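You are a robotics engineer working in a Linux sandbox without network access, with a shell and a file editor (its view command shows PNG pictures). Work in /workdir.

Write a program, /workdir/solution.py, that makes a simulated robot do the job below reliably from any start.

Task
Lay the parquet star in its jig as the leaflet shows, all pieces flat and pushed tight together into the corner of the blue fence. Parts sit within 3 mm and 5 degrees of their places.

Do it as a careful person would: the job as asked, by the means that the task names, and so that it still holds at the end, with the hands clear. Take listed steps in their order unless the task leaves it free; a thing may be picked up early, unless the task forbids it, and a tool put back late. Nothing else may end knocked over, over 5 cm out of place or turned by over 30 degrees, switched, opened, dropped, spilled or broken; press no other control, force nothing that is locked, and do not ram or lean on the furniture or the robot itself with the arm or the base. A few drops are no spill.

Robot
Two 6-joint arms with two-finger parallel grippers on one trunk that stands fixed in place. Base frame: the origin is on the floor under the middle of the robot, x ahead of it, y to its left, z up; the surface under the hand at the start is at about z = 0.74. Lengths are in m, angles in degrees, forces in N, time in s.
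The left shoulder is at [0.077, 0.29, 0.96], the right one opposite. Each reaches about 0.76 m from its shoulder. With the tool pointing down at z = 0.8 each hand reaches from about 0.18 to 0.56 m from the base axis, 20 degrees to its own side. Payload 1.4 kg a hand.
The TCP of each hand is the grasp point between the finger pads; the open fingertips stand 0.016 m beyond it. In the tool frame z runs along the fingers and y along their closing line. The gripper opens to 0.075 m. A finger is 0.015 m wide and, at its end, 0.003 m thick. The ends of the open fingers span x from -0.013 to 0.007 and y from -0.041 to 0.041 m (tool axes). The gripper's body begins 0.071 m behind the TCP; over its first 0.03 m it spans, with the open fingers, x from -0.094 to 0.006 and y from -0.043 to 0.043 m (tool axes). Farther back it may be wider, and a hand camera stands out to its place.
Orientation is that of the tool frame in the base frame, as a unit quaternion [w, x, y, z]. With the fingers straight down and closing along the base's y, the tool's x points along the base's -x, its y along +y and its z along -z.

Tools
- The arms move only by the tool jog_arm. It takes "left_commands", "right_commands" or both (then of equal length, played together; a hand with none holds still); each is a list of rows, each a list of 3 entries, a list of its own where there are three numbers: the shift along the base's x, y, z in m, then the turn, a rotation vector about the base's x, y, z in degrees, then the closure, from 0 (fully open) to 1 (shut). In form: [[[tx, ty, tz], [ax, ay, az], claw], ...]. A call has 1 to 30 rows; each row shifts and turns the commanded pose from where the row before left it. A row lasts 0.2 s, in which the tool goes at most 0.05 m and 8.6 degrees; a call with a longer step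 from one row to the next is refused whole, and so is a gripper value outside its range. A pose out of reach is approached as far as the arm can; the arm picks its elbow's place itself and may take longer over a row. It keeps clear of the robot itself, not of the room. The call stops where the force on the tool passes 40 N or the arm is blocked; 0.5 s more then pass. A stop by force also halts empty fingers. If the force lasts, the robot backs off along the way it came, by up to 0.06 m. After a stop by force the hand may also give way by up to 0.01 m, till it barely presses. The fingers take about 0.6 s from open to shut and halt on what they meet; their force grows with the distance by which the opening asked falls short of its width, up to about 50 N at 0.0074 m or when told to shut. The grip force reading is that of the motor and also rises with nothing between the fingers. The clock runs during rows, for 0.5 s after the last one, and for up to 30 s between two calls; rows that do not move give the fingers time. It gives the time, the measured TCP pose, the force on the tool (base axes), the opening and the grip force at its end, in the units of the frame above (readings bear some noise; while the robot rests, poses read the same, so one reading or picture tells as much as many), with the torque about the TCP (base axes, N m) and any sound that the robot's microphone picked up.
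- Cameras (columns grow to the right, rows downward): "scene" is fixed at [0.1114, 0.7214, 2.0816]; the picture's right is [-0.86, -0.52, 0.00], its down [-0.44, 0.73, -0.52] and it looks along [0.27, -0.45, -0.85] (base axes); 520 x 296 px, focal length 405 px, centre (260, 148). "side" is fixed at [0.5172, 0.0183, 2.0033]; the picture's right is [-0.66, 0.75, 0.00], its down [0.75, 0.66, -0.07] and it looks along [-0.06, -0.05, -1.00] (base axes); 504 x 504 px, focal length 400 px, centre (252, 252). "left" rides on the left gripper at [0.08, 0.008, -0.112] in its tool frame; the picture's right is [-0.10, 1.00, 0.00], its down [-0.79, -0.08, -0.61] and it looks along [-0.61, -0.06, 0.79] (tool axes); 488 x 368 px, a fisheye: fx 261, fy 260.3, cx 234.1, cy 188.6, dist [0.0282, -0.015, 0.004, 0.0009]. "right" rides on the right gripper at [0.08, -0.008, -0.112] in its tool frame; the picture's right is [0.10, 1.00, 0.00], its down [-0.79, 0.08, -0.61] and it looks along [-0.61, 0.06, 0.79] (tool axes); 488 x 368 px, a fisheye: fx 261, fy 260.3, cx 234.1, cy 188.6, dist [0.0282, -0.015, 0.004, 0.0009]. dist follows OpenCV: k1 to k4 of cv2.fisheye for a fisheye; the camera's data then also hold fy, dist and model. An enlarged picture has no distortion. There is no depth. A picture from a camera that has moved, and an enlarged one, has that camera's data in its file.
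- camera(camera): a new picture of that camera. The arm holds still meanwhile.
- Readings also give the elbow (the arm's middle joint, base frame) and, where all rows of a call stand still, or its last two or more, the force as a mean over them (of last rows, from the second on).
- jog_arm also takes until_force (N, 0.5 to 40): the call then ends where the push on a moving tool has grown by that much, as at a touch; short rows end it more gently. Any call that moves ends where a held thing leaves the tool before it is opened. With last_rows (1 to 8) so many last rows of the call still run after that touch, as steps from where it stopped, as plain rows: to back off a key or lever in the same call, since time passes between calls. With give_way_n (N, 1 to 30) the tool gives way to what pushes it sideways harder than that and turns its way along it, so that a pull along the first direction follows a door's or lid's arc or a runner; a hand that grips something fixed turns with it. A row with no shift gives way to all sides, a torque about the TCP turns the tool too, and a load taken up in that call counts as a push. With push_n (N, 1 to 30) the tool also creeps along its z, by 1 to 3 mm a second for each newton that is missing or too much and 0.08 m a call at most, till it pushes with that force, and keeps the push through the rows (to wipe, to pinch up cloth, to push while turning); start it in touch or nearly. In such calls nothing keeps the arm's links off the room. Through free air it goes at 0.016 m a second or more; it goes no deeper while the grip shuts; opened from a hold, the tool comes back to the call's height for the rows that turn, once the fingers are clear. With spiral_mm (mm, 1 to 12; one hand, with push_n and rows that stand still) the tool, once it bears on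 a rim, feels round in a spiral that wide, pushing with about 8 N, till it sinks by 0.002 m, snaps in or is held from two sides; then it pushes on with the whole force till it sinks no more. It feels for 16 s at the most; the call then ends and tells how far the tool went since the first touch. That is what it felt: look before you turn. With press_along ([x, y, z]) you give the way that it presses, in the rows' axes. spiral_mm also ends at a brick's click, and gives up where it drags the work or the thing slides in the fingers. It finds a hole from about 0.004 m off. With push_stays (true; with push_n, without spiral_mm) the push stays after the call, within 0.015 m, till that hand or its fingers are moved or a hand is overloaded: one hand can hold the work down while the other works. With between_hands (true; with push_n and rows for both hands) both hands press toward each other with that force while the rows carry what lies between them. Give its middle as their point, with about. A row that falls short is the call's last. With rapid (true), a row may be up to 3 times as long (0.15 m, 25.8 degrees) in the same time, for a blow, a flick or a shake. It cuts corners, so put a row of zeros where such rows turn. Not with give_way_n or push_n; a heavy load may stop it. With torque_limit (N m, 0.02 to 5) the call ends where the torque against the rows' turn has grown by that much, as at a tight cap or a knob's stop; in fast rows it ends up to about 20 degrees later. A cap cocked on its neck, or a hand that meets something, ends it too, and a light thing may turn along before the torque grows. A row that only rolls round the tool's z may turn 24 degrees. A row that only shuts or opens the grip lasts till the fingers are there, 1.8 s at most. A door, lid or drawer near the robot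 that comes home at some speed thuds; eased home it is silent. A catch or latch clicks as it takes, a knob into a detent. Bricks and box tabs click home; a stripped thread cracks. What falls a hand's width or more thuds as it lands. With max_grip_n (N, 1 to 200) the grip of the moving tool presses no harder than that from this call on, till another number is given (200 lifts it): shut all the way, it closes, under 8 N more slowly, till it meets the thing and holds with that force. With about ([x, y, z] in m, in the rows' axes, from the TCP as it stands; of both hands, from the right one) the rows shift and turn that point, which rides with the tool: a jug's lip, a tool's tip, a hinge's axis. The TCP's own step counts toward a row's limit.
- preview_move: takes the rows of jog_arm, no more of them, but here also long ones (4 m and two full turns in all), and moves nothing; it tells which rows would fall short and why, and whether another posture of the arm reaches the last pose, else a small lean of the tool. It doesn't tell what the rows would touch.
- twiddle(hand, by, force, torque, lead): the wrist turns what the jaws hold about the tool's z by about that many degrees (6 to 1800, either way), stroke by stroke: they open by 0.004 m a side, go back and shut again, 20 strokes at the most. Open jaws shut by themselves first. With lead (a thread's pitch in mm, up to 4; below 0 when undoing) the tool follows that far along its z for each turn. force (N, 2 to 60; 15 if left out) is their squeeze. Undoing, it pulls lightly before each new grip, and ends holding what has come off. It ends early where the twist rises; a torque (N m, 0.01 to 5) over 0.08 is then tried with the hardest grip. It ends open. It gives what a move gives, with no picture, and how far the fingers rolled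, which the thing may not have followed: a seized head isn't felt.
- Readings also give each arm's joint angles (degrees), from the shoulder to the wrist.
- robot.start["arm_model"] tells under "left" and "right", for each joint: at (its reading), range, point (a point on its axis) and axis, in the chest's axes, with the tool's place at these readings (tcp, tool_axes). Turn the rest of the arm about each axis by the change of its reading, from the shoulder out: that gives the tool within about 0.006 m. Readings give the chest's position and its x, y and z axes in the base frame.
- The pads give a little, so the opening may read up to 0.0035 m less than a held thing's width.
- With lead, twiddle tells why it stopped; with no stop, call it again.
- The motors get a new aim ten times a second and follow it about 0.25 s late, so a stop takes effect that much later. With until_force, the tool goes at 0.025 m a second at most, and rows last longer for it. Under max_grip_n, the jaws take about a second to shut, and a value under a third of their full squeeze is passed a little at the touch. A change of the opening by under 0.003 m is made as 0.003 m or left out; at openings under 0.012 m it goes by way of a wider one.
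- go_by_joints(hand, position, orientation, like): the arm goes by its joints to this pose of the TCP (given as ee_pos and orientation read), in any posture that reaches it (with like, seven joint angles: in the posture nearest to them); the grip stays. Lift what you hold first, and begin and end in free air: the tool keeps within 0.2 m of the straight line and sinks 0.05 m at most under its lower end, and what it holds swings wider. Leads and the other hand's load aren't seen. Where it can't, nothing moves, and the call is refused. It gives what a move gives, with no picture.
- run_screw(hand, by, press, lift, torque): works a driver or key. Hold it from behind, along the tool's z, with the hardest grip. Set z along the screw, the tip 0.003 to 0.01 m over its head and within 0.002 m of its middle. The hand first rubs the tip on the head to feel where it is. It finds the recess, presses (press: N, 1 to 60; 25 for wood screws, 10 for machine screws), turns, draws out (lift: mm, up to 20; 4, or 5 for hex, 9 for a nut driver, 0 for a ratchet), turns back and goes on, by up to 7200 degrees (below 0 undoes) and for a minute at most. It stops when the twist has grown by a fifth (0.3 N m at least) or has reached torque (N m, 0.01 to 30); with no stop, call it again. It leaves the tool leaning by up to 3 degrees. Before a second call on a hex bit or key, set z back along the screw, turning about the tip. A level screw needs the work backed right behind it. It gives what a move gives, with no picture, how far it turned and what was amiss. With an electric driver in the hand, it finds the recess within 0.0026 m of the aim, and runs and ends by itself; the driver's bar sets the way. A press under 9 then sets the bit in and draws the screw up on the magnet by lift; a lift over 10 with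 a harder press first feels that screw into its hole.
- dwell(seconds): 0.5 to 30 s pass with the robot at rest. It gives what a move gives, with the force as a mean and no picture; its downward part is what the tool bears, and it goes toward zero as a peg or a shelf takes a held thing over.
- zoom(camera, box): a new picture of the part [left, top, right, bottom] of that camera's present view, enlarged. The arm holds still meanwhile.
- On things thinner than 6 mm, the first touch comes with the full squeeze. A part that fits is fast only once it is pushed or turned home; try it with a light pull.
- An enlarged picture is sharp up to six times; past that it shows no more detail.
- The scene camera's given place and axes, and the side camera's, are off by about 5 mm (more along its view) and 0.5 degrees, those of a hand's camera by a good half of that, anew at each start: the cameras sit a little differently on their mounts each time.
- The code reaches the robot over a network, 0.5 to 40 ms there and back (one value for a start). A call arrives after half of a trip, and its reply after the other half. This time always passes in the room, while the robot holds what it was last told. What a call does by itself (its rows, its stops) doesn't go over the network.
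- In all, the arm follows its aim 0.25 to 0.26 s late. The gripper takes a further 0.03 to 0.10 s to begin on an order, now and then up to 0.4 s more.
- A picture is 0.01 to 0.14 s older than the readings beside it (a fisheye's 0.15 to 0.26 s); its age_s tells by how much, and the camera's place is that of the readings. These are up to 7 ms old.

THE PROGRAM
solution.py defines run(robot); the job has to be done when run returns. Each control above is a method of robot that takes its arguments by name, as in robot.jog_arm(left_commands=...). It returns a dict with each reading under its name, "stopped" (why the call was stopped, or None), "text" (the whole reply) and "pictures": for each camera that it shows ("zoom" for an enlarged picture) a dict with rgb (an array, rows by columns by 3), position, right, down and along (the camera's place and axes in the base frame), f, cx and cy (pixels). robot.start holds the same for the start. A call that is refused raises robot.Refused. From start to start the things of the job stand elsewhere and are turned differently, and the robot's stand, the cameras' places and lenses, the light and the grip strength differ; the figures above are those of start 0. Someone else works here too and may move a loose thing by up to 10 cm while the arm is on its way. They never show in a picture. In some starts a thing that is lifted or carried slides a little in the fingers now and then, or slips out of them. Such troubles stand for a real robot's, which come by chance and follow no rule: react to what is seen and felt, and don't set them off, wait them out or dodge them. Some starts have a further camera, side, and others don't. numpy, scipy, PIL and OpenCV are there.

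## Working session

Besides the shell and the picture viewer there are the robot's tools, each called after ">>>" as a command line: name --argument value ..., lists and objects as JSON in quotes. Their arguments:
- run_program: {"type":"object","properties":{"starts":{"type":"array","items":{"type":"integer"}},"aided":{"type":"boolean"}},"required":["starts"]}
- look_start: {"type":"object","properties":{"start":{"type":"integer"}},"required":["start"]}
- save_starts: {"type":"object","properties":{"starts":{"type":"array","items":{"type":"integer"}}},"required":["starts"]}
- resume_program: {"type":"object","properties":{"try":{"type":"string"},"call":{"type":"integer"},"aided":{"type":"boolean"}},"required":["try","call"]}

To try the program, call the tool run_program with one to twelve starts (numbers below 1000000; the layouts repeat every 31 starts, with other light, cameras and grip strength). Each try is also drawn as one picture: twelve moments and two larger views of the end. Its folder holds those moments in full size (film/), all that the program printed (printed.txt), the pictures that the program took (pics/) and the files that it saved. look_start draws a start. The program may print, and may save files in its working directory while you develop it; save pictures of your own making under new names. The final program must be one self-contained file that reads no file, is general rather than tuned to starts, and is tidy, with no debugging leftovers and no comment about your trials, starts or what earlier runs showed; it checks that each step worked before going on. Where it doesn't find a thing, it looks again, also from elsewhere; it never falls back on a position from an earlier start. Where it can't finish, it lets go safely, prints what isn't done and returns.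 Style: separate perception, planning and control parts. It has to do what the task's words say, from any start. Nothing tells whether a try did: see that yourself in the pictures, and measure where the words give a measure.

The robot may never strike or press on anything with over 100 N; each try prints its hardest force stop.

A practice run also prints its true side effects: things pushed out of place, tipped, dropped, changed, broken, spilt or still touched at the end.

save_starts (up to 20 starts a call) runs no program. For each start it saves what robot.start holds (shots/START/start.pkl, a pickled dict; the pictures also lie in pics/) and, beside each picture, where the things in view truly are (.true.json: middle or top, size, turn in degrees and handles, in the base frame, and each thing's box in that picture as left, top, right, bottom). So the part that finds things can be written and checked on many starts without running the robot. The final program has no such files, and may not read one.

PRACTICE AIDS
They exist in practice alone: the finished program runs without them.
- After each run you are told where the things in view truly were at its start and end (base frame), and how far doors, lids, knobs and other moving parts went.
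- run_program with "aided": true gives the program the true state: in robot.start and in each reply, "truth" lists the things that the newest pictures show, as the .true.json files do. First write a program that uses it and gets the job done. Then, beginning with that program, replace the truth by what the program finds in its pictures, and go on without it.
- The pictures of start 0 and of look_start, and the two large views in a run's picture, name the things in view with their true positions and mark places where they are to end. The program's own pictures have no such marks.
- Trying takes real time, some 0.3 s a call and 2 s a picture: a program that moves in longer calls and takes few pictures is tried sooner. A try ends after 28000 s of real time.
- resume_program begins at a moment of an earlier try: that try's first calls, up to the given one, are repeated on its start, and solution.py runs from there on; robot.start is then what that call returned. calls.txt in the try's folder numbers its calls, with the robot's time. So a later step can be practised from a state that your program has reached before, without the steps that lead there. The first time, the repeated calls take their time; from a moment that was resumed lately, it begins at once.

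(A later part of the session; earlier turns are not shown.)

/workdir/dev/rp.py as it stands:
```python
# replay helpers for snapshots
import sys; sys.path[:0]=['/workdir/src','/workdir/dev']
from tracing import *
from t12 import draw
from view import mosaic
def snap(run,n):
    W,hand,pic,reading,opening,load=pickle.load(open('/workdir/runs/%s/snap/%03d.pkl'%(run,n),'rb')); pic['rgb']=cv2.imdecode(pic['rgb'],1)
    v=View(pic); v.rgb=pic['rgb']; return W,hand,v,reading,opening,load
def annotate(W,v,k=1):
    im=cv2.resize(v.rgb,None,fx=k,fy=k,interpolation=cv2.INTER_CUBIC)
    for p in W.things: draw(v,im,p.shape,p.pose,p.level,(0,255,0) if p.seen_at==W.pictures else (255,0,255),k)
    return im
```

```bash
cd /workdir; cat src/g_control.py; cat src/b_robot.py
```

```text
from f_plan import *

# ======================================================================================
# Control: moving an arm, gripping, putting down and pushing
# ======================================================================================

ROWS_PER_CALL = 30
BLOCKED = 6 * MM


class Arm:
    """Moves one arm so that its tool truly follows postures, as far as the world knows its errors."""

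    def __init__(self, robot, world, hand):
        self.robot, self.world, self.hand = robot, world, hand
        self.take(robot.start)
        self.aim, self.asked, self.load = self.reading, self.opening, None
        self.posture, self.aim_known = self.present_posture(), True

    def take(self, reply):
        self.reading, self.opening = read_tool(reply, self.hand), reply[self.hand + "_gripper_width"]

    @property
    def tool(self):
        return self.world.tool(self.hand, self.reading)

    @property
    def lag(self):
        """How far the fingertips are from where they were sent."""
        return fingertips(self.tool) - self.posture[:3]

    def present_posture(self):
        return upright_posture(self.tool)

    def play(self, postures, rest=1):
        """Sends the tool through postures, a row each, and tells whether it got to the end."""
        closure, rows = float(np.clip(1 - self.asked / MAX_OPENING, 0, 1)), []
        if len(postures):
            self.posture = postures[-1]
            for aim in forward(self.hand, within_limits(self.world.joints_for(self.hand, tool_frame(postures)))):
                shift, spin = aim[:3, 3] - self.aim[:3, 3], rotation_vector(aim[:3, :3] @ self.aim[:3, :3].T) / DEG
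                parts = 1 + int(max(length(shift) / 0.049, length(spin) / 8.5))
                rows += [[(shift / parts).tolist(), (spin / parts).tolist(), closure]] * parts
                self.aim = aim
        rows += [[[0, 0, 0], [0, 0, 0], closure]] * rest
        for first in range(0, len(rows), ROWS_PER_CALL):
            reply = self.robot.jog_arm(**{self.hand + "_commands": rows[first:first + ROWS_PER_CALL]})
            self.take(reply)
            if reply["stopped"]:
                self.recover()
                return False
        return True

    def recover(self):
        """After a stop the robot aims at where the tool has come to rest."""
        self.take(self.robot.dwell(seconds=1))
        self.aim, self.posture, self.aim_known = self.reading, self.present_posture(), False

    def straight(self, goal, stride=9 * MM, rest=1):
        return self.play(line(self.posture, goal, stride), rest)

    def travel(self, goal, opening=None):
        """Rises clear of the pieces and goes to a posture in free air."""
        top = cruising(self.posture, self.load)
        rise = line(self.posture, top, 12 * MM) if top[2] > self.posture[2] + MM else np.zeros((0, 6))
        if opening is not None and abs(opening - self.asked) > MM:
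            if len(rise) and not self.play(rise, 0):
                return False
            rise, self.asked = rise[:0], opening
        if not self.play(np.vstack([rise, route(self.world, self.hand, top, goal, self.load)]), 2):
            return False
        astray = length(self.reading[:3, 3] - self.aim[:3, 3])
        if astray > (9 * MM if self.aim_known else 3 * MM):
            self.aim = self.reading
            self.straight(self.posture, rest=2)
        self.aim_known = True
        return True

    def lower(self, goal):
        """Comes down to a posture and tells whether nothing was in the way."""
        free = self.straight(goal) and self.lag[2] < BLOCKED
        if not free:
            self.world.mishaps.append(goal)
        return free

    def set_opening(self, opening):
        self.asked = opening
        self.play([])

    def look(self, calibrate=False):
        view = View(self.robot.camera(camera=self.hand)["pictures"][self.hand])
        if calibrate:
            self.world.calibrate_mount(self.hand, view, self.opening)
        self.world.observe(self.hand, view, self.reading, self.opening, self.load)
        return view

    def holds(self, shape):
        return -5 * MM < self.opening - GRIP_WIDTH[shape] < 2.5 * MM

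    def pick(self, plan):
        """Grips a piece; if that fails, the fingers are open again."""
        if not (self.travel(cruising(plan.posture), plan.opening) and self.lower(plan.posture)):
            return False
        planned = tool_frame(plan.posture)
        slip = (inverse(self.tool) @ planned)[:3, 3] * (1, 0, 1)
        self.set_opening(0)
        if not self.holds(plan.piece.shape):
            self.world.mishaps.append(plan.posture)
            self.set_opening(plan.opening)
            return False
        self.load = Load(plan.piece, frame(slip) @ inverse(planned) @ plan.piece.frame, plan.posture)
        plan.piece.present, plan.piece.in_hand = False, True
        return True

    def put_down(self, goal):
        """Lowers the load to a pose in the jig's frame, and tells whether it got there."""
        def there():
            pose = compose(self.world.jig.pose, goal)
            return holding(self.load, pose, self.world.level_at(pose[:2]))

        for _ in range(2):
            if not (self.travel(cruising(there(), self.load)) and self.holds(self.load.piece.shape)):
                return False
            self.look()
            if length(there()[:2] - self.posture[:2]) > 1.5 * MM:
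                self.straight(cruising(there(), self.load))
            if self.lower(shifted(there(), (0, 0, -MM))):
                return True
        return False

    def put_back(self):
        """Returns the load, if it is still there, to where it was taken."""
        if self.holds(self.load.piece.shape):
            self.travel(cruising(self.load.origin, self.load))
            self.lower(self.load.origin)
        self.let_go(2 * UNSURE)

    def let_go(self, spread):
        """Opens the fingers a little and notes that the load lies under them."""
        load, self.load = self.load, None
        self.world.put_by(self.hand, load.piece, flat_pose(self.tool @ load.grasp), spread)
        load.piece.sightings = 2
        self.set_opening(GRIP_WIDTH[load.piece.shape] + 2 * RELEASE)

    def push(self, plan):
        """Makes a push and draws back from the piece; tells whether the fingers got down to it."""
        if not (self.travel(cruising(plan.posture), plan.opening) and self.lower(plan.posture)):
            return False
        way = plan.stroke / max(length(plan.stroke), MM)
        if self.straight(shifted(plan.posture, plan.stroke), 6 * MM):
            back = min(4 * MM - min(self.lag[:2] @ way, 0), length(plan.stroke))
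            self.straight(shifted(self.posture, -back * way), rest=0)
        return True

    def drag(self, plan):
        """Draws a piece along by its top; the arm's give sets the force."""
        planned_at = plan.piece.pose
        if not self.travel(cruising(plan.posture), plan.opening):
            return False
        self.look()
        touch = shifted(plan.posture, (plan.piece.pose - planned_at)[:2])
        self.world.mishaps.append(plan.posture)
        depth = np.interp(length(touch[:2] - shoulder(self.hand)[:2]), (0.4, 0.7), (5 * MM, 15 * MM))
        if not (self.straight(cruising(touch)) and self.straight(shifted(touch, (0, 0, -depth)))):
            return False
        return self.straight(shifted(self.posture, plan.stroke), 6 * MM)

    def rake(self, plan):
        """Like a push, but the fingers come from higher up and go back there."""
        come_down = self.straight if plan.drag else self.lower
        if self.travel(shifted(plan.posture, RISE), 0) and come_down(plan.posture):
            self.straight(shifted(plan.posture, plan.stroke), 6 * MM)
            self.world.mishaps.append(plan.posture)
        self.straight(shifted(self.posture, RISE))

    def rescue(self, plan, piece, stray):
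        """Lifts a stray piece and lets it down elsewhere; gives where it should be by now."""
        place = stray.middle[:2]
        if self.travel(shifted(plan.posture, RISE), plan.opening) and self.lower(plan.posture):
            self.world.mishaps.append(plan.posture)
            self.set_opening(0)
            load = Load(piece, inverse(self.tool) @ stray.frame, plan.posture)
            if self.opening > THICKNESS / 2 and self.straight(shifted(plan.posture, RISE / 2)):
                self.load = load
                if self.travel(cruising(plan.goal, load)):
                    self.lower(plan.goal)
                place, self.load = apply(self.tool @ load.grasp, MIDDLE[None])[0, :2], None
            self.set_opening(plan.opening)
        self.straight(shifted(self.posture, RISE))
        return place
from a_geometry import *

# ======================================================================================
# The robot's shape: arm kinematics and the gripper
# ======================================================================================

HANDS = {"left": 1, "right": -1}
SHOULDER_OFFSET, UPPER_ARM, FOREARM, WRIST = 0.02, 0.264, 0.2523, 0.0739
ELBOW_STRAIGHT = 13.76 * DEG
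WRIST_TO_TCP = np.array([0.044, 0, 0.1663])
JOINT_LOW = np.array([-120, -80, 30, -83, 8, -112]) * DEG
JOINT_HIGH = np.array([120, 110, 168, 83, 172, 112]) * DEG

# The robot keeps two balls (x, y, z, radius) that ride on each hand off its trunk, a box.
HAND_BALLS = np.array([(-41, 0, -72, 151), (125, 0, -118, 67)]) * MM
TRUNK_CORNER = np.array([0.1, 0.387, 0.81])
TIGHTEST_FOLD = 152 * DEG

MAX_OPENING = 75 * MM
TIP = 16 * MM
# A finger's sections from the tip back: z, x of its back, x of its camera side, thickness.
FINGER = np.array([(16, -6.5, 6, 2.3), (-11, -27, 6, 7.1), (-50, -58, 6, 24), (-70, -94, 6, 28)]) * MM
# The lines (x, y beyond the pad, z) along which the hand's camera sees a finger's outline.
FINGER_OUTLINE = [np.array(line) * MM for line in ([(5.5, 2.5, 14), (5.5, 7.1, -11), (5.5, 16, -32)],
                                                   [(-7.2, 0, 14), (-19.9, 0, -1), (-42.4, 0, -36)],
                                                   [(5.6, 0, 15), (5.6, 2, 15)])]
# Boxes (x0, x1, y0, y1, z0, z1) round the finger rail, the motor and the camera.
GRIPPER_BOXES = np.array([(-94, 8, -52, 52, -88, -53), (-76, -12, -32, 32, -170, -88),
                          (74, 102, -22, 22, -136, -108)]) * MM


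def shoulder(hand):
    return np.array([0.06, 0.3 * HANDS[hand], 0.96])


def forward(hand, joints):
    """The tool frames for these joint angles."""
    side = HANDS[hand]
    swing, lift, elbow, bend, sway, roll = np.moveaxis(joints, -1, 0)
    forearm, pitch = lift + elbow - ELBOW_STRAIGHT, lift + elbow + bend
    out = SHOULDER_OFFSET + UPPER_ARM * np.sin(lift) + FOREARM * np.sin(forearm) + WRIST * np.sin(pitch)
    up = UPPER_ARM * np.cos(lift) + FOREARM * np.cos(forearm) + WRIST * np.cos(pitch)
    wrist = shoulder(hand) + np.stack([out * np.cos(swing), -side * out * np.sin(swing), up], -1)
    rotation = turn(2, -side * swing) @ turn(1, pitch) @ turn(0, side * (np.pi / 2 - sway)) @ turn(2, -side * roll)
    return frame(wrist + rotation @ WRIST_TO_TCP, rotation)


def backward(hand, tools):
    """The joint angles for these tool frames, elbow up. Out of reach, the elbow is straight."""
    side = HANDS[hand]
    wrist = tools[..., :3, 3] - tools[..., :3, :3] @ WRIST_TO_TCP - shoulder(hand)
    azimuth = bearing(wrist)
    local = turn(2, -azimuth) @ tools[..., :3, :3]
    pitch = np.arctan2(local[..., 0, 2], local[..., 2, 2]) % (2 * np.pi)
    local = turn(1, -pitch) @ local
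    sway = np.arctan2(-local[..., 1, 2], local[..., 2, 2])
    roll = np.arctan2(-local[..., 0, 1], local[..., 0, 0])
    out = length(wrist[..., :2]) - SHOULDER_OFFSET - WRIST * np.sin(pitch)
    up = wrist[..., 2] - WRIST * np.cos(pitch)
    fold = np.arccos(np.clip((out**2 + up**2 - UPPER_ARM**2 - FOREARM**2) / (2 * UPPER_ARM * FOREARM), -1, 1))
    lift = np.arctan2(out, up) - np.arctan2(FOREARM * np.sin(fold), UPPER_ARM + FOREARM * np.cos(fold))
    elbow = fold + ELBOW_STRAIGHT
    return np.stack([-side * azimuth, lift, elbow, pitch - lift - elbow, np.pi / 2 - side * sway, -side * roll], -1)


def joint_room(joints):
    """The angle left to the nearest joint limit; negative if out of reach."""
    return np.minimum(joints - JOINT_LOW, JOINT_HIGH - joints).min(-1)


def arm_room(hand, joints):
    """Like joint_room, but the hand also has to stay off the trunk and its own shoulder."""
    balls = abs(apply(forward(hand, joints), HAND_BALLS[:, :3]))
    off_trunk = (length(np.maximum(balls - TRUNK_CORNER, 0)) - HAND_BALLS[:, 3]).min(-1)
    return np.min([joint_room(joints), off_trunk / FOREARM, TIGHTEST_FOLD + joints[..., 1] - joints[..., 2]], 0)


def within_limits(joints):
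    """The nearest joint angles in range; an arm that is too straight is drawn in along itself."""
    fold = np.maximum(JOINT_LOW[2] - joints[..., 2:3], 0)
    return np.clip(joints + fold * (0, -0.5, 1, -0.5, 0, 0), JOINT_LOW, JOINT_HIGH)


def posture(tip, heading, tilt=0.0, roll=0.0):
    """The fingertips are at tip and point down but for a tilt toward heading. At no roll the
    camera looks along the heading and the fingers close across it."""
    return np.stack(np.broadcast_arrays(*np.moveaxis(np.asarray(tip, float), -1, 0), heading, tilt, roll), -1)


def tool_frame(postures):
    rotation = turn(2, postures[..., 3]) @ turn(1, np.pi - postures[..., 4]) @ turn(2, postures[..., 5])
    return frame(postures[..., :3] - TIP * rotation[..., 2], rotation)


def upright_posture(tool):
    """A tool frame's posture, with no roll wherever the fingers close nearly level."""
    pointing = tool[:3, 2]
    heading = bearing(tool[:3, 1]) - np.pi / 2 if abs(tool[2, 1]) < 0.15 else bearing(pointing)
    tilt = np.arctan2(pointing[:2] @ direction(heading), -pointing[2])
    rest = (turn(2, heading) @ turn(1, np.pi - tilt)).T @ tool[:3, :3]
    return posture(fingertips(tool), heading, tilt, bearing(rest[:, 0]))


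def fingertips(tools):
    return tools[..., :3, 3] + TIP * tools[..., :3, 2]


def read_tool(reading, hand):
    w, *axis = reading[hand + "_orientation"]
    size = max(np.linalg.norm(axis), 1e-12)
    return frame(reading[hand + "_ee_pos"], cv2.Rodrigues(np.array(axis) / size * 2 * np.arctan2(size, w))[0])


def finger_corners(opening):
    """The corners of the fingers' sections in the tool frame, as (finger, section, corner, xyz)."""
    corners = np.array([[(back, 0, z), (front, 0, z), (front, thick, z), (back, FINGER[0, 3], z)]
                        for z, back, front, thick in FINGER])
    corners = corners + np.multiply.outer(opening, (0, 0.5, 0))[..., None, None, :]
    return np.stack([corners, corners * (1, -1, 1)], -4)


def finger_prints(postures, openings, level):
    """Quadrilaterals round what the fingers have below a level, and whether they have any."""
    tools = tool_frame(postures)[..., None, None, :, :]
    tips, roots = np.moveaxis(apply(tools, finger_corners(openings)[..., :2, :, :]), -3, 0)
    share = np.clip((level - tips[..., 2:]) / np.maximum(roots[..., 2:] - tips[..., 2:], MM), 0, 1.6)
    points = np.concatenate([tips, tips + share * (roots - tips)], -2)
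    ways = direction(postures[..., 3, None, None] + np.array([45, 135, 225, 315]) * DEG)
    extent = ways @ points[..., :2].swapaxes(-1, -2) - (points[..., None, :, 2] > level + 1e-6)
    corners = np.take_along_axis(points[..., :2], extent.argmax(-1)[..., None], -2)
    return corners + 0.1 * MM * ways, tips[..., 2].min(-1) < level


def box_points(x0, x1, y0, y1, z0, z1):
    sides = [np.linspace(a, b, 2 + int((b - a) / 0.025)) for a, b in ((x0, x1), (y0, y1), (z0, z1))]
    return np.array([p for p in itertools.product(*sides) if p[0] == x1 or p[1] in (y0, y1) or p[2] == z1])


BODY_POINTS = np.vstack([box_points(*part) for part in GRIPPER_BOXES])
HULL_POINTS = np.vstack([list(itertools.product(*part.reshape(3, 2))) for part in GRIPPER_BOXES]
                        + [finger_corners(MAX_OPENING)[:, 0].reshape(-1, 3)])


def gripper_planes(opening, margin=2 * MM):
    """Six planes round each part of the gripper that hides things from its camera."""
    parts = [prism_planes(box(-0.1, 0.012, -0.075, 0.075), -0.2, -0.062)]
    for side, (near, far) in itertools.product((1, -1), zip(FINGER[:2], FINGER[[1, 3]])):
        slope = (far - near) / (far[0] - near[0])
        back, outer = near[1] - slope[1] * near[0], near[3] - slope[3] * near[0]
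        parts.append([(0, 0, 1, -near[0]), (0, 0, -1, far[0]), (1, 0, 0, -near[2]), (0, -side, 0, opening / 2),
                      (-1, 0, slope[1], back), (0, side, -slope[3], -outer - opening / 2)])
    return np.array(parts, float) - (0, 0, 0, margin)
```

```bash
cd /workdir; cat src/a_geometry.py; cat dev/butter.py dev/tracing.py dev/real.py
```

```text
"""Lays the parquet star in its jig.

The hand cameras find the jig and the twenty pieces and calibrate the arms on the way. Each piece
is then carried to just short of its place, in the leaflet's order, and pushed home with the
fingertips. Every step is looked at afterwards and repeated if it did not work.

Parts: geometry, the robot's shape, perception, planning, control, and the job itself.
"""
import itertools
import os
from collections import Counter
from dataclasses import dataclass

os.environ.setdefault("OPENBLAS_NUM_THREADS", "1")

import cv2
import numpy as np
from scipy import sparse

cv2.setNumThreads(1)

# ======================================================================================
# Geometry: frames, polygons, the pieces and the pattern
# ======================================================================================

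MM = 1e-3
DEG = np.pi / 180

TABLE = 0.74
BOARD = TABLE + 12 * MM
THICKNESS = 19 * MM
SIDE = 55 * MM
SLANT = SIDE / np.sqrt(2)
BORDER = 28 * MM
FIELD = 2 * SIDE + 2 * SLANT
PANEL = FIELD + 2 * BORDER
PLAY = 0.2 * MM
BOARD_REACH = 265 * MM
FENCE_WIDTH = 19 * MM
FENCE_HEIGHT = 10 * MM
BOARD_COLOUR = np.array([-0.38, 0.34, 0.7])


def turn(axis, angle):
    """Rotation matrices about a coordinate axis, for one angle or an array of them."""
    angle = np.asarray(angle, float)
    i, j = (axis + 1) % 3, (axis + 2) % 3
    out = np.zeros(angle.shape + (3, 3))
    out[..., axis, axis] = 1
    out[..., i, i] = out[..., j, j] = np.cos(angle)
    out[..., j, i] = np.sin(angle)
    out[..., i, j] = -out[..., j, i]
    return out


def frame(position=(0, 0, 0), rotation=np.eye(3)):
    position, rotation = np.asarray(position, float), np.asarray(rotation, float)
    out = np.zeros(np.broadcast_shapes(position.shape[:-1], rotation.shape[:-2]) + (4, 4))
    out[..., :3, :3], out[..., :3, 3], out[..., 3, 3] = rotation, position, 1
    return out


def inverse(frames):
    back = frames[..., :3, :3].swapaxes(-1, -2)
    return frame(-(back @ frames[..., :3, 3:])[..., 0], back)


def apply(frames, points):
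    return points @ frames[..., :3, :3].swapaxes(-1, -2) + frames[..., None, :3, 3]


def nudge(twist):
    """The frames that are shifted by the first three numbers and turned a little by the others."""
    return frame(twist[..., :3], turn(0, twist[..., 3]) @ turn(1, twist[..., 4]) @ turn(2, twist[..., 5]))


def rotation_vector(rotation):
    spin = (rotation - rotation.T)[[2, 0, 1], [1, 2, 0]] / 2
    sine = np.linalg.norm(spin)
    return spin * np.arctan2(sine, (np.trace(rotation) - 1) / 2) / max(sine, 1e-12)


def lying(pose, level):
    """The frame of something that lies at pose (x, y, yaw) on a surface at this level."""
    pose = np.asarray(pose, float)
    out = frame(rotation=turn(2, pose[..., 2]))
    out[..., :2, 3], out[..., 2, 3] = pose[..., :2], level
    return out


def flat_pose(frames):
    yaw = np.arctan2(frames[..., 1, 0], frames[..., 0, 0])
    return np.concatenate([frames[..., :2, 3], yaw[..., None]], -1)


def wrap(angle, period=2 * np.pi):
    return (angle + period / 2) % period - period / 2


def direction(angle):
    return np.stack([np.cos(angle), np.sin(angle)], -1)


def bearing(vector):
    return np.arctan2(vector[..., 1], vector[..., 0])


def length(vector):
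    return np.sqrt((vector * vector).sum(-1))


def cross(a, b):
    return a[..., 0] * b[..., 1] - a[..., 1] * b[..., 0]


def rotated(points, angle):
    cos, sin = np.cos(angle), np.sin(angle)
    x, y = points[..., 0], points[..., 1]
    return np.stack([cos * x - sin * y, sin * x + cos * y], -1)


def placed(points, pose):
    """Plane points of a thing's own frame, seen from the frame in which it lies at pose."""
    pose = np.asarray(pose, float)
    return rotated(points, pose[..., None, 2]) + pose[..., None, :2]


def compose(outer, inner):
    inner = np.asarray(inner, float)
    return np.concatenate([rotated(inner[..., :2], outer[2]) + outer[:2], inner[..., 2:] + outer[2]], -1)


def relative(outer, pose):
    pose = np.asarray(pose, float)
    return np.concatenate([rotated(pose[..., :2] - outer[:2], -outer[2]), pose[..., 2:] - outer[2]], -1)


def box(x0, x1, y0, y1):
    return np.array([(x0, y0), (x1, y0), (x1, y1), (x0, y1)], float)


def normals(polygon):
    """Outward normals of an anticlockwise polygon; side i runs from corner i to the next."""
    sides = np.roll(polygon, -1, -2) - polygon
    return sides[..., ::-1] * (1, -1) / length(sides)[..., None]


def outside(points, polygon):
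    """How far points lie outside a convex polygon's farthest side line; negative inside."""
    across = normals(polygon)
    return (points @ across.T - (across * polygon).sum(1)).max(-1)


def gap(a, b):
    """The widest gap between convex polygons along one of their normals; negative on overlap."""
    def one_way(p, q):
        across = normals(p)
        return ((q @ across.swapaxes(-1, -2)).min(-2) - (across * p).sum(-1)).max(-1)
    return np.maximum(one_way(a, b), one_way(b, a))


def least_gap(polygons, others, far=40 * MM):
    """For each quadrilateral its gap to the nearest of the others, up to `far`."""
    flat = polygons.reshape(-1, 4, 2)
    middles = flat.mean(1)
    sizes = length(flat - middles[:, None]).max(1)
    gaps = np.full(len(flat), far)
    for other in others:
        close = outside(middles, other) < gaps + sizes
        gaps[close] = np.minimum(gaps[close], gap(flat[close], other))
    return gaps.reshape(polygons.shape[:-2])


def inset(polygon, by):
    after = normals(polygon)
    before = np.roll(after, 1, 0)
    return polygon - by * (after + before) / (1 + (after * before).sum(1))[:, None]


def along(path, step):
    """Evenly spread points on a polyline, with their tangents and the lengths of their legs."""
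    points, tangents, legs = [], [], []
    for start, end in zip(path, path[1:]):
        leg = length(end - start)
        count = max(int(leg > MM), round(leg / step))
        points += list(start + np.outer((np.arange(count) + 0.5) / count, end - start))
        tangents += [(end - start) / leg] * count
        legs += [leg] * count
    return np.array(points), np.array(tangents), np.array(legs)


def closed(polygon):
    return np.vstack([polygon, polygon[:1]])


def raised(points, z):
    return np.concatenate([points, np.broadcast_to(z, points.shape[:-1])[..., None]], -1)


def prism_planes(polygon, low, high):
    """The six planes (normal, -offset) that bound a prism over a quadrilateral."""
    across = normals(polygon)
    walls = np.c_[across, np.zeros(4), -(across * polygon).sum(1)]
    return np.vstack([walls, (0, 0, 1, -high), (0, 0, -1, low)])


class Shape:
    """A rigid thing made of prisms. The last ones, all equally high, show its colour on top.

    A colour is (brightness, red against green, yellow against blue) in logarithms, with the
    table as zero.
    """

    def __init__(self, name, prisms, colour, period, step=4 * MM):
        self.name, self.colour, self.period = name, np.array(colour, np.float32), period
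        self.outline, _, self.height = prisms[-1]
        self.corners = np.vstack([raised(self.outline, z) for z in prisms[-1][1:]])
        self.planes = np.array([prism_planes(*prism) for prism in prisms])
        self.radius = max(length(polygon).max() for polygon, _, _ in prisms)
        self.area = cross(self.outline, np.roll(self.outline, -1, 0)).sum() / 2
        edges = [along(raised(closed(polygon), z), step) for polygon, *heights in prisms for z in heights]
        self.edge_points, self.edge_tangents, legs = map(np.concatenate, zip(*edges))
        self.edge_weights = (2 + legs / (60 * MM)) * step / legs
        tops = [polygon for polygon, _, high in prisms if high == self.height]
        rims = [along(closed(polygon), 2 * step) for polygon in tops]
        self.rim, tangents, legs = map(np.concatenate, zip(*rims))
        self.rim_bearings, self.rim_weights = bearing(tangents) + np.pi / 2, 1 + 80 * MM / legs
        core = np.vstack([along(closed(inset(polygon, 4 * MM)), 3 * step)[0] for polygon in tops])
        self.core = core[np.min([outside(core, polygon) for polygon in tops], 0) < -3.9 * MM]


def piece_shape(name, corners, colour, period, step=4 * MM):
    return Shape(name, [(inset(np.array(corners), PLAY), 0, THICKNESS)], colour, period, step)


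LONG, SHORT = SIDE * direction(np.pi / 8)
RHOMB = [(LONG, 0), (0, SHORT), (-LONG, 0), (0, -SHORT)]
MAPLE = piece_shape("maple diamond", RHOMB, (0.0, 0.25, 0.52), np.pi)
WALNUT = piece_shape("walnut diamond", RHOMB, (-1.03, 0.59, 0.54), np.pi)
SQUARE = piece_shape("oak square", box(-SIDE / 2, SIDE / 2, -SIDE / 2, SIDE / 2), (-0.36, 0.6, 1.12), np.pi / 2)
APEX = 2 * SLANT / 3 - PLAY
TRIANGLE = piece_shape("cherry triangle", [(-SLANT, -SLANT / 3), (SLANT, -SLANT / 3), (PLAY, APEX), (-PLAY, APEX)],
                       (-0.76, 1.5, 1.09), 2 * np.pi)
STRIP = piece_shape("ash strip", [(-PANEL / 2, -BORDER / 2), (PANEL / 2, -BORDER / 2), (FIELD / 2, BORDER / 2),
                                  (-FIELD / 2, BORDER / 2)], (-0.52, 0.13, 0.13), 2 * np.pi, 6 * MM)
PIECE_SHAPES = (MAPLE, WALNUT, SQUARE, TRIANGLE, STRIP)
PIECES_PER_SHAPE = 4
HALF_TURN = np.array([0, 0, np.pi])

# The jig's frame has its origin in the fence's inner corner; the board lies toward -x and -y.
BOARD_OUTLINE = box(-BOARD_REACH, FENCE_WIDTH, -BOARD_REACH, FENCE_WIDTH)
FENCES = (box(0, FENCE_WIDTH, -BOARD_REACH, FENCE_WIDTH), box(-BOARD_REACH, 0, 0, FENCE_WIDTH))
JIG = Shape("jig", [(BOARD_OUTLINE, 0, BOARD - TABLE)]
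            + [(fence, BOARD - TABLE, BOARD - TABLE + FENCE_HEIGHT) for fence in FENCES],
            (-0.75, -0.8, -0.97), 2 * np.pi, 8 * MM)

# The leaflet leans away from the robot; its frame is at the middle of its lower edge.
LEAFLET_WIDTH, LEAFLET_HEIGHT, LEAFLET_SLOPE = 0.42, 0.297, 60 * DEG


class Slot:
    """A piece's place in the pattern, given by its bearing from the star's middle."""

    def __init__(self, shape, degrees, leeway=0.0):
        angle = degrees * DEG
        distance, yaw = {STRIP: ((FIELD + BORDER) / 2, angle + np.pi / 2),
                         TRIANGLE: (FIELD / 2 - SLANT / 3, angle + np.pi / 2),
                         SQUARE: ((FIELD - SIDE) / np.sqrt(2), 0)}.get(shape, (LONG, angle))
        self.shape, self.leeway = shape, leeway
        self.pose = np.r_[(distance * direction(angle) - PANEL / 2) * (1 - PLAY / BORDER), yaw]


# The leaflet's order. The left triangle is left a little out until the two diamonds after it are
# in, since the second of them slides in between it and the first.
SLOTS = [Slot(STRIP, 0), Slot(STRIP, 90),
         Slot(SQUARE, 45), Slot(TRIANGLE, 0), Slot(TRIANGLE, 90, leeway=12 * MM),
         Slot(MAPLE, 22.5), Slot(WALNUT, 67.5),
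         Slot(MAPLE, 112.5), Slot(WALNUT, -22.5),
         Slot(SQUARE, -45), Slot(SQUARE, 135),
         Slot(WALNUT, 157.5), Slot(MAPLE, -67.5),
         Slot(MAPLE, -157.5), Slot(WALNUT, -112.5),
         Slot(SQUARE, -135), Slot(TRIANGLE, -90), Slot(TRIANGLE, 180),
         Slot(STRIP, -90), Slot(STRIP, 180)]
# development only: lets pieces fall on purpose, to practise the recovery
from real import *
RNG=np.random.default_rng(1); P=[0.6]; DROPPED=set(); TILTED=[0.4]
orig=Arm.put_down
def put_down(a,goal):
    p=a.load.piece
    if id(p) in DROPPED or RNG.random()>P[0]: return orig(a,goal)
    DROPPED.add(id(p)); W=a.world; pose=compose(W.jig.pose,goal)
    end=cruising(holding(a.load,pose,W.level_at(pose[:2])),a.load); top=cruising(a.posture,a.load)
    path=route(W,a.hand,top,end,a.load); d=np.cumsum(length(np.diff(path[:,:2],axis=0,prepend=path[:1,:2])))
    k=max(1,int(np.searchsorted(d,RNG.random()*d[-1]))); a.play(np.vstack([line(a.posture,top,12*MM),path[:k]]),0); how='level'
    if RNG.random()<TILTED[0] or (p.shape is STRIP and RNG.random()<.5):
        here=a.posture; az=bearing(here[:2]-shoulder(a.hand)[:2]); room=Room(W)
        g=cruising(posture(here[:3],az,70*DEG,90*DEG*(p.shape is STRIP)),a.load)
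        way=cruising(line(here,g,9*MM),a.load)
        if room.joint_room(a.hand,way).min()>0 and room.leaflet_gap(apply(tool_frame(way),np.vstack([HULL_POINTS,a.load.corners]))).min()>.01:
            a.play(way,0); how='tilted'
    log('BUTTER',how,nm(p),pp(a.posture)); count('butter')
    a.set_opening(MAX_OPENING); a.straight(shifted(a.posture,(0,0,.03))); a.set_opening(0)
    if how=='tilted': a.straight(a.posture*(1,1,1,1,0,0)+(0,0,.02,0,.3,0))
    return False
Arm.put_down=put_down
def go2(robot,p=.6,tilted=.4):
    global RNG
    RNG=np.random.default_rng(int(robot.start['pictures']['left']['rgb'].sum())%100000); P[0]=p; TILTED[0]=tilted; DROPPED.clear(); go(robot)
# development tracing: wraps the program's methods, writes log.txt
import sys,time,pickle,copyreg,traceback,functools,os
import h_job as H
from h_job import *
import h_job,g_control,f_plan
np.set_printoptions(suppress=True,linewidth=200,precision=1)
SH={s.name:s for s in PIECE_SHAPES+(JIG,)}
def _shape(n): return SH[n]
copyreg.pickle(Shape,lambda s:(_shape,(s.name,)))
def _slot(i): return SLOTS[i]
copyreg.pickle(Slot,lambda s:(_slot,(SLOTS.index(s),)))
NAMES='A B S1 T1 T2 D1 D2 D4 D3 S2 S3 D6 D5 D8 D7 S4 T3 T4 C D'.split()
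LOG=[None]; T0=[time.time()]; COUNT={}
def log(*a):
    print('%4d'%(time.time()-T0[0]),*a,file=LOG[0],flush=True)
def nm(p): return {'m':'m','w':'w','o':'s','c':'t','a':'r','j':'J'}[p.shape.name[0]]+(str(p.world.pieces.index(p)) if p.shape is not JIG else '')
def ps(p): return '(%.0f,%.0f,%.0f)'%(p[0]*1e3,p[1]*1e3,wrap(p[2])/DEG)
def pp(P): return '(%.0f,%.0f,%.0f h%.0f t%.0f r%.0f)'%(*(P[:3]*1e3),wrap(P[3])/DEG,P[4]/DEG,P[5]/DEG)
def errs(job,all=False):
    out=[]
    for s,p in job.laid.items():
        e=relative(job.world.jig.pose,p.pose)-job.target(s)
        if all or job.error(s)>1.0*MM: out.append('%s(%.1f,%.1f,%.1f)'%(NAMES[SLOTS.index(s)],e[0]*1e3,e[1]*1e3,wrap(e[2],s.shape.period)/DEG))
    return ' '.join(out)
def wrapm(cls,name,before=None,after=None):
    f=getattr(cls,name)
    @functools.wraps(f)
    def g(self,*a,**k):
        c=before(self,*a,**k) if before else None; r=f(self,*a,**k)
        if after: after(self,r,c,*a,**k)
        return r
    setattr(cls,name,g)
def count(k): COUNT[k]=COUNT.get(k,0)+1
wrapm(Job,'complete',lambda j,s:log('=====',NAMES[len(s)-1]))
wrapm(Job,'carry',lambda j,p:(count('carry'),log('CARRY',p.hand,nm(p.piece),ps(p.piece.pose),pp(p.posture),'open %.0f'%(p.opening*1e3),'->',ps(p.goal),'final' if p.final else 'STAGE','cost %.1f'%p.cost)),
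      lambda j,r,c,p:log('   carried',r,'off',((relative(j.world.jig.pose,p.piece.pose)-p.goal)[:2]*1e3),'%.1f'%(wrap(relative(j.world.jig.pose,p.piece.pose)[2]-p.goal[2],p.piece.shape.period)/DEG)))
wrapm(Job,'push',lambda j,p:(count('push'),log('DRAG' if p.drag else 'PUSH',p.hand,nm(p.piece),ps(p.piece.pose),pp(p.posture),'open %.0f'%(p.opening*1e3),'by',(p.stroke*1e3).round(),'gain %.1f'%p.gain,'expect',ps(p.outcome[p.piece]))),
      lambda j,r,c,p:log('   pushed',ps(p.piece.pose),'miss',(p.piece.pose-p.outcome[p.piece])[:2]*1e3,'%.1f'%(wrap((p.piece.pose-p.outcome[p.piece])[2],p.piece.shape.period)/DEG),'|',errs(j)))
wrapm(Job,'lay_anew',lambda j,s:(count('anew'),log('ANEW',NAMES[SLOTS.index(s)],errs(j))))
wrapm(Job,'review',None,lambda j,r,c:log('REVIEW',errs(j)))
wrapm(Job,'fetch',lambda j,p:(count('fetch'),log('fetch',[nm(q) for q in p])))
wrapm(Job,'search_table',lambda j,p:None if j.all_found() else (count('search'),log('SEARCH, have',sum(p.present for p in j.world.pieces))))
wrapm(Job,'seek',lambda j,p:(count('seek'),log('SEEK',nm(p),ps(p.pose))),lambda j,r,c,p:log('   sought',p.present,ps(p.pose)))
def fd(at): return 'None' if at is None else '(%.0f,%.0f,z%.0f n%.2f)'%(*at[:2,3]*1e3,(at[2,3]-TABLE)*1e3,at[2,2])
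wrapm(Job,'see_to',lambda j,p,s:log('SEE_TO',nm(p)),lambda j,r,c,p,at:log('   seen to',r))
wrapm(Job,'lies_flat',None,lambda j,r,c,p,v:r or log('NOTFLAT',nm(p)))
wrapm(StraySearch,'best',None,lambda S,r,c:LOG[0] and log('      stray',nm(S.piece),len(S.plans),fd(r.frame@frame(MIDDLE)),'%.2f'%r.rate,'flat' if r.flat else ''))
wrapm(Arm,'rake',lambda a,p:(count('rake'),log('RAKE',p.hand,pp(p.posture),'by',(p.stroke*1e3).round(),'drag' if p.drag else '','cost %.1f'%p.cost)))
wrapm(Arm,'rescue',lambda a,p,q,s:(count('rescue'),log('RESCUE',p.hand,nm(q),pp(p.posture),'open %.0f'%(p.opening*1e3),'->',pp(p.goal),'cost %.1f'%p.cost)),lambda a,r,c,*x:log('   rescued',r*1e3))
wrapm(Arm,'set_opening',None,lambda a,r,c,o:o==0 and log('    shut %.1f'%(a.opening*1e3)))
def _old(self,k):
    if k=='searches': return 0
    raise AttributeError(k)
Thing.__getattr__=_old
def main(robot,Job_=Job,upto=None,logfile='log.txt'):
    LOG[0]=open(logfile,'w'); T0[0]=time.time(); COUNT.clear(); job=Job_(robot); c0=time.process_time(); res='DONE'
    if upto: del SLOTS[upto:]
    try: job.do()
    except Unfinished as e: res='UNFINISHED '+str(e)
    except Exception: res='CRASH '+traceback.format_exc()[-700:]
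    log(res,COUNT,'cpu %.0f'%(time.process_time()-c0)); log(errs(job,True))
    try: job.park(job.arm)
    except Exception: pass
    return job,res+' %s cpu %.0f max err %.1f'%(COUNT,time.process_time()-c0,max([job.error(s) for s in job.laid]+[0])*1e3)
# tracing for runs on the simulated robot
from tracing import *
from t12 import draw
import copy
N=[0]; SNAP=True
def before_obs(W,hand,view,reading,opening,load=None):
    N[0]+=1
    if SNAP:
        pic=dict(PIC[0]); pic['rgb']=cv2.imencode('.png',pic['rgb'])[1]
        pickle.dump((W,hand,pic,reading,opening,load),open('snap/%03d.pkl'%N[0],'wb'))
    return fingertips(W.tool(hand,reading)),{p:(p.pose,p.present) for p in W.pieces},load and load.grasp
def after_obs(W,r,c,hand,view,reading,opening,load=None):
    d=(fingertips(view.camera@inverse(view.mount))-c[0])*1e3; ev=[]
    for p in W.pieces:
        if p not in c[1]: ev.append('+'+nm(p)+ps(p.pose))
        elif c[1][p][1] and not p.present: ev.append('LOST %s %.2f'%(nm(p),p.score))
        elif p.present and not c[1][p][1]: ev.append('FOUND '+nm(p)+ps(p.pose))
        elif p.present and misfit(p.shape,p.pose,c[1][p][0])>4*MM: ev.append('%s moved %.0f'%(nm(p),misfit(p.shape,p.pose,c[1][p][0])*1e3))
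    if load: ev.append('held %.2f %s %.1f'%(load.score,((load.grasp-c[2])[:3,3]*1e3),rotation_vector(load.grasp[:3,:3]@c[2][:3,:3].T)[1]/DEG))
    seen=[p for p in W.things if p.seen_at==W.pictures]
    log('      pic',N[0],hand[0],'tip',d,'seen',len(seen),'%.2f'%np.mean([p.score for p in seen] or [0]),'J%.2f'%W.jig.score if W.jig in seen else '',' '.join(ev))
    im=PIC[0]['rgb'].copy()
    for p in W.things: draw(view,im,p.shape,p.pose,p.level,(0,255,0) if p.seen_at==W.pictures else (255,0,255))
    if load:
        P=view.pixels(apply(inverse(view.mount)@load.grasp,raised(along(closed(load.piece.shape.outline),.004)[0],THICKNESS))); cv2.polylines(im,[np.int32(P*16)],True,(0,255,255),1,cv2.LINE_AA,4)
    cv2.imwrite('%d.jpg'%N[0],im[...,::-1],[cv2.IMWRITE_JPEG_QUALITY,92])
PIC=[None]
wrapm(View,'__init__',lambda v,pic:PIC.__setitem__(0,pic))
wrapm(World,'observe',before_obs,after_obs)
wrapm(Arm,'take',None,lambda a,r,c,reply:(setattr(a,'reply',reply),reply.get('stopped') and log('   STOPPED',reply['stopped'])))
wrapm(Arm,'lower',None,lambda a,r,c,g:log('    lower',r,a.lag*1e3,'F',np.array(a.reply[a.hand+'_contact_force'])))
wrapm(Arm,'straight',None,lambda a,r,c,g,stride=0,rest=1:stride==6*MM and log('    stroke lag',a.lag*1e3,'F',np.array(a.reply[a.hand+'_contact_force'])))
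wrapm(Arm,'pick',None,lambda a,r,c,p:log('    picked',r,'%.1f'%(a.opening*1e3)))
def go(robot,upto=None,Job_=Job):
    os.makedirs('snap',exist_ok=True); job,res=main(robot,Job_,upto=upto); print(res); pickle.dump(job.world,open('world.pkl','wb'))
    for cam in ('side','scene'):
        try:
            v=View(robot.start['pictures'][cam]); c=v.pixels(v.local(raised(placed(np.array([[-.122,-.122]]),job.world.jig.pose),BOARD)))[0]
            r=robot.zoom(camera=cam,box=[int(x) for x in np.r_[c-60,c+60]]); cv2.imwrite('end.png',r['pictures']['zoom']['rgb'][...,::-1]); break
        except Exception: pass
def resumed(robot,run,n):
    """job continuing from the moment of picture n of an earlier run"""
    W=pickle.load(open('/workdir/runs/%s/snap/%03d.pkl'%(run,n),'rb')); hand=W[1]; W=W[0]
    class R(Job):
        def __init__(s,robot):
            s.world=W; s.arms={h:Arm(robot,W,h) for h in HANDS}; s.arm=s.arms[hand]; s.rng=np.random.default_rng(0); s.setbacks=Counter(); s.handled=None; s.laid={}
            for a in s.arms.values(): a.aim_known=False
            for sl in SLOTS:
                for p in W.pieces:
                    if p.present and p.shape is sl.shape and misfit(p.shape,relative(W.jig.pose,p.pose),sl.pose)<.013: s.laid[sl]=p
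        def survey(s): pass
    return R
```

```bash
cd /workdir/runs/037_start104; grep -nE 'BUTTER|stray|RAKE|RESCUE|NOTFLAT|STOPPED|ANEW|SEARCH|UNFIN|=====|SEEK' log.txt | cut -c1-150 | awk 'NR<=110'; cat /workdir/dev/m.py /workdir/dev/s13.py /workdir/dev/s7.py /workdir/dev/s10.py
```

```text
15:  46 ===== A
17:  51       stray r12 1 (560,-360,z9 n1.00) 0.98 flat
22:  62 BUTTER tilted r12 (575,-294,825 h1 t70 r90)
28:  78 SEEK r12 (571,-280,-56)
30:  83       stray r12 1 (565,-279,z25 n0.84) 0.86 
32:  87       stray r12 2 (624,-149,z26 n0.56) 0.73 
34:  92       stray r12 3 (568,-284,z23 n1.00) 0.76 
36:  98       stray r12 4 (626,-157,z23 n0.57) 0.74 
38: 105       stray r12 5 (612,-156,z42 n0.55) 0.84 
42: 113       stray r12 2 (631,-121,z17 n0.56) 1.05 
43: 114 RAKE right (596,-252,762 h-43 t18 r0) by [ 4. 14.]  cost 0.3
48: 117 SEEK r12 (634,-110,-92)
50: 121       stray r12 1 (632,-93,z18 n-0.63) 1.09 
52: 125       stray r12 2 (628,-75,z25 n0.64) 1.05 
54: 129       stray r12 3 (634,-84,z18 n0.64) 1.01 
56: 136       stray r12 4 (631,-85,z20 n0.64) 1.02 
58: 142       stray r12 5 (632,-94,z19 n0.58) 1.02 
62: 148       stray r12 2 (628,-83,z24 n0.59) 1.16 
63: 149 RAKE right (596,-64,771 h61 t36 r0) by [ 17. -10.]  cost 0.6
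68: 153 SEEK r12 (642,-91,-97)
70: 157       stray r12 1 (633,-96,z17 n0.62) 1.15 
72: 161       stray r12 2 (631,-95,z21 n0.62) 1.01 
74: 165       stray r12 3 (632,-97,z19 n0.62) 1.00 
76: 170       stray r12 4 (632,-87,z20 n0.60) 0.91 
78: 176       stray r12 5 (634,-94,z17 n0.60) 0.91 
82: 184       stray r12 2 (632,-92,z19 n0.59) 1.12 
83: 184 RAKE right (632,-223,745 h60 t36 r0) by [ 0. 15.]  cost 0.4
88: 188 SEEK r12 (632,-80,-94)
90: 190       stray r12 1 (628,-95,z23 n0.57) 1.10 
92: 195       stray r12 2 (632,-97,z18 n0.58) 0.91 
94: 200       stray r12 3 (629,-97,z22 n0.64) 0.93 
96: 205       stray r12 4 (631,-96,z19 n0.58) 0.86 
98: 211       stray r12 5 (628,-97,z22 n0.53) 0.89 
102: 219       stray r12 2 (633,-95,z17 n0.58) 1.18 
103: 220 RAKE right (664,-214,742 h-20 t36 r0) by [-4. 14.]  cost 0.4
108: 223 SEEK r12 (629,-83,-93)
110: 225       stray r12 1 (632,-91,z18 n0.63) 1.16 
112: 229       stray r12 2 (633,-102,z18 n0.64) 0.99 
114: 234       stray r12 3 (634,-97,z17 n0.63) 1.00 
116: 239       stray r12 4 (633,-97,z18 n0.59) 0.94 
118: 246       stray r12 5 (631,-100,z19 n0.60) 0.91 
122: 254       stray r12 2 (627,-97,z24 n0.59) 1.14 
123: 255 RAKE right (593,-87,772 h80 t50 r0) by [19. -5.]  cost 0.7
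128: 259 SEEK r12 (642,-101,-97)
130: 263       stray r12 1 (632,-106,z17 n0.61) 1.15 
132: 268       stray r12 2 (630,-91,z21 n0.61) 1.01 
134: 272       stray r12 3 (633,-99,z17 n0.62) 1.04 
136: 278       stray r12 4 (627,-100,z24 n0.60) 0.95 
138: 285       stray r12 5 (628,-93,z23 n0.59) 0.97 
142: 296       stray r12 2 (634,-87,z19 n0.72) 1.00 
143: 296 RAKE left (663,19,744 h-34 t50 r0) by [ -4. -14.]  cost 1.2
148: 300 SEEK r12 (631,-98,-91)
150: 305       stray r12 1 (626,-111,z23 n0.67) 1.07 
152: 309       stray r12 2 (634,-97,z17 n0.66) 1.00 
154: 315       stray r12 3 (626,-112,z25 n0.63) 0.99 
156: 321       stray r12 4 (629,-99,z21 n0.64) 0.96 
158: 328       stray r12 5 (630,-100,z20 n0.59) 0.94 
162: 335       stray r12 2 (630,-104,z18 n0.58) 1.17 
163: 336 RAKE right (658,-152,737 h39 t36 r0) by [-7. 13.]  cost 0.4
167: 338 SEEK r12 (624,-94,-95)
169: 341       stray r12 1 (626,-103,z24 n0.60) 1.22 
171: 345       stray r12 2 (624,-105,z26 n0.61) 1.03 
173: 350       stray r12 3 (631,-101,z19 n0.61) 1.08 
175: 355       stray r12 4 (630,-110,z19 n0.61) 1.06 
177: 360       stray r12 5 (630,-108,z19 n0.61) 1.05 
181: 367       stray r12 2 (631,-112,z17 n0.59) 1.08 
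182: 367 RAKE right (631,-246,750 h-2 t36 r0) by [ 0. 15.]  cost 0.4
187: 373 SEEK r12 (631,-100,-94)
189: 375       stray r12 1 (631,-102,z18 n0.63) 1.19 
191: 378       stray r12 2 (629,-93,z22 n0.64) 1.09 
193: 382       stray r12 3 (627,-109,z23 n0.63) 1.05 
195: 387       stray r12 4 (632,-98,z18 n0.58) 0.97 
197: 392       stray r12 5 (629,-108,z21 n0.58) 0.96 
201: 404       stray r12 2 (623,-105,z28 n0.67) 0.79 
202: 405 RAKE left (586,-41,775 h-56 t50 r0) by [ 25. -43.]  cost 1.4
207: 409 SEEK r12 (643,-140,-86)
209: 416       stray r12 1 (629,-109,z19 n0.63) 1.19 
211: 420       stray r12 2 (631,-115,z18 n0.64) 1.08 
213: 425       stray r12 3 (625,-116,z24 n-0.60) 1.07 
215: 430       stray r12 4 (631,-113,z18 n0.61) 1.01 
217: 435       stray r12 5 (628,-109,z21 n0.53) 1.02 
221: 441       stray r12 2 (628,-112,z20 n0.58) 1.18 
222: 442 RAKE right (652,-199,739 h38 t36 r0) by [-4. 14.]  cost 0.4
227: 446 SEEK r12 (625,-101,-96)
229: 449       stray r12 1 (628,-115,z21 n0.64) 1.11 
231: 452       stray r12 2 (630,-114,z19 n0.65) 1.02 
233: 456       stray r12 3 (631,-110,z18 n0.65) 1.06 
235: 460       stray r12 4 (629,-110,z20 n0.60) 1.04 
237: 466       stray r12 5 (631,-87,z19 n0.60) 0.95 
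241: 473       stray r12 2 (629,-107,z20 n0.60) 1.10 
242: 474 RAKE right (629,-257,753 h-41 t36 r0) by [ 0. 15.]  cost 0.4
247: 477 SEEK r12 (629,-95,-96)
249: 480       stray r12 1 (629,-105,z19 n0.63) 1.21 
251: 484       stray r12 2 (633,-109,z17 n0.64) 1.07 
253: 489       stray r12 3 (630,-101,z20 n0.64) 1.00 
255: 494       stray r12 4 (631,-100,z19 n0.64) 0.94 
257: 501       stray r12 5 (630,-108,z20 n0.60) 0.95 
261: 508       stray r12 2 (630,-111,z17 n0.58) 1.16 
262: 509 RAKE right (667,-175,743 h-2 t36 r0) by [-7. 13.]  cost 0.4
267: 512 SEEK r12 (624,-100,-95)
269: 514       stray r12 1 (629,-110,z20 n0.66) 1.11 
271: 518       stray r12 2 (631,-109,z19 n0.66) 1.02 
273: 522       stray r12 3 (632,-110,z17 n0.64) 1.03 
275: 527       stray r12 4 (633,-100,z17 n0.62) 1.02 
277: 533       stray r12 5 (628,-107,z21 n0.62) 1.02 
281: 539       stray r12 2 (627,-112,z21 n0.58) 1.17 
282: 540 RAKE right (585,-186,771 h-42 t36 r0) by [ 8. 13.]  cost 0.4
287: 543 SEEK r12 (633,-102,-97)
289: 546       stray r12 1 (630,-110,z19 n0.63) 1.19 
291: 549       stray r12 2 (630,-104,z19 n0.62) 1.05 
import sys,cv2; sys.path[:0]=['/workdir/dev']
from view import mosaic
d=sys.argv[1]; cols=int(sys.argv[2]); names=sys.argv[3:]
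ims=[cv2.imread('/workdir/runs/%s/%s.%s'%(d,n,'jpg' if n.isdigit() else 'png'))[...,::-1].copy() for n in names]
for im,n in zip(ims,names): cv2.putText(im,n,(4,14),0,.5,(255,255,0),1)
mosaic(ims,cols)
from rp import *
run=sys.argv[1]; ims=[]
for n in map(int,sys.argv[3:]):
    W,hand,v,*_=snap(run,n); im=np.clip(v.rgb*1.3,0,255).astype(np.uint8); cv2.putText(im,str(n),(4,14),0,.5,(255,255,0),1); ims.append(im)
mosaic(ims,int(sys.argv[2]))
# collects seek episodes: views since the last handling
from rp import *
import re
LOG[0]=open('/dev/null','w'); out=[]
for run in sys.argv[2:]:
    pics=[]; cur=None; eps=[]
    for l in open('/workdir/runs/%s/log.txt'%run):
        if re.search(r'BUTTER|RAKE|RESCUE|CARRY|PUSH|DRAG|SEARCH|sought',l):
            if cur and len(pics)>=1: eps.append((cur,pics[-5:])); cur=None
            if 'sought' not in l: pics=[]
        m=re.search(r'pic (\d+)',l)
        if m: pics.append(int(m[1]))
        m=re.search(r'SEEK \w(\d+) \((-?\d+),(-?\d+)',l)
        if m: cur=(int(m[1]),np.array([int(m[2]),int(m[3])])*MM)
    for (idx,c),ns in eps[:19]:
        vs=[]
        for n in ns:
            W,hand,v,reading,opening,load=snap(run,n); W.observe(hand,v,reading,opening,load); v.colours=v.colours.astype(np.float16); vs.append(v)
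        out.append((run,ns,idx,c,W,vs)); print(run,ns,nm(W.pieces[idx]),W.pieces[idx].present,flush=True)
pickle.dump(out,open(sys.argv[1],'wb'))
from s8 import *
def ds(p):
    if p is None: return 'None'
    if isinstance(p,Rake): return 'RAKE %s %s by %s %.1f'%(p.hand[0],pp(p.posture),(p.stroke*1e3).round(),p.cost)
    return 'RESCUE %s %s o%.0f -> %s %.1f'%(p.hand[0],pp(p.posture),p.opening*1e3,pp(p.goal),p.cost)
for i,(run,ns,idx,c,W,vs) in enumerate(pickle.load(open(sys.argv[1],'rb'))):
    for v in vs: v.colours=v.colours.astype(np.float32)
    p=W.pieces[idx]; S=StraySearch(W,vs,p,c,.13); st=S.best(); t=time.time(); W.mishaps=[]
    print(i,run[-3:],len(ns),nm(p),'%s %.2f %s'%(fd(st.frame@frame(MIDDLE)),st.rate,'FLAT' if st.flat else ds(plan_remedy(W,p,st,np.random.default_rng(0)))),'%.1fs'%(time.time()-t),flush=True)
```

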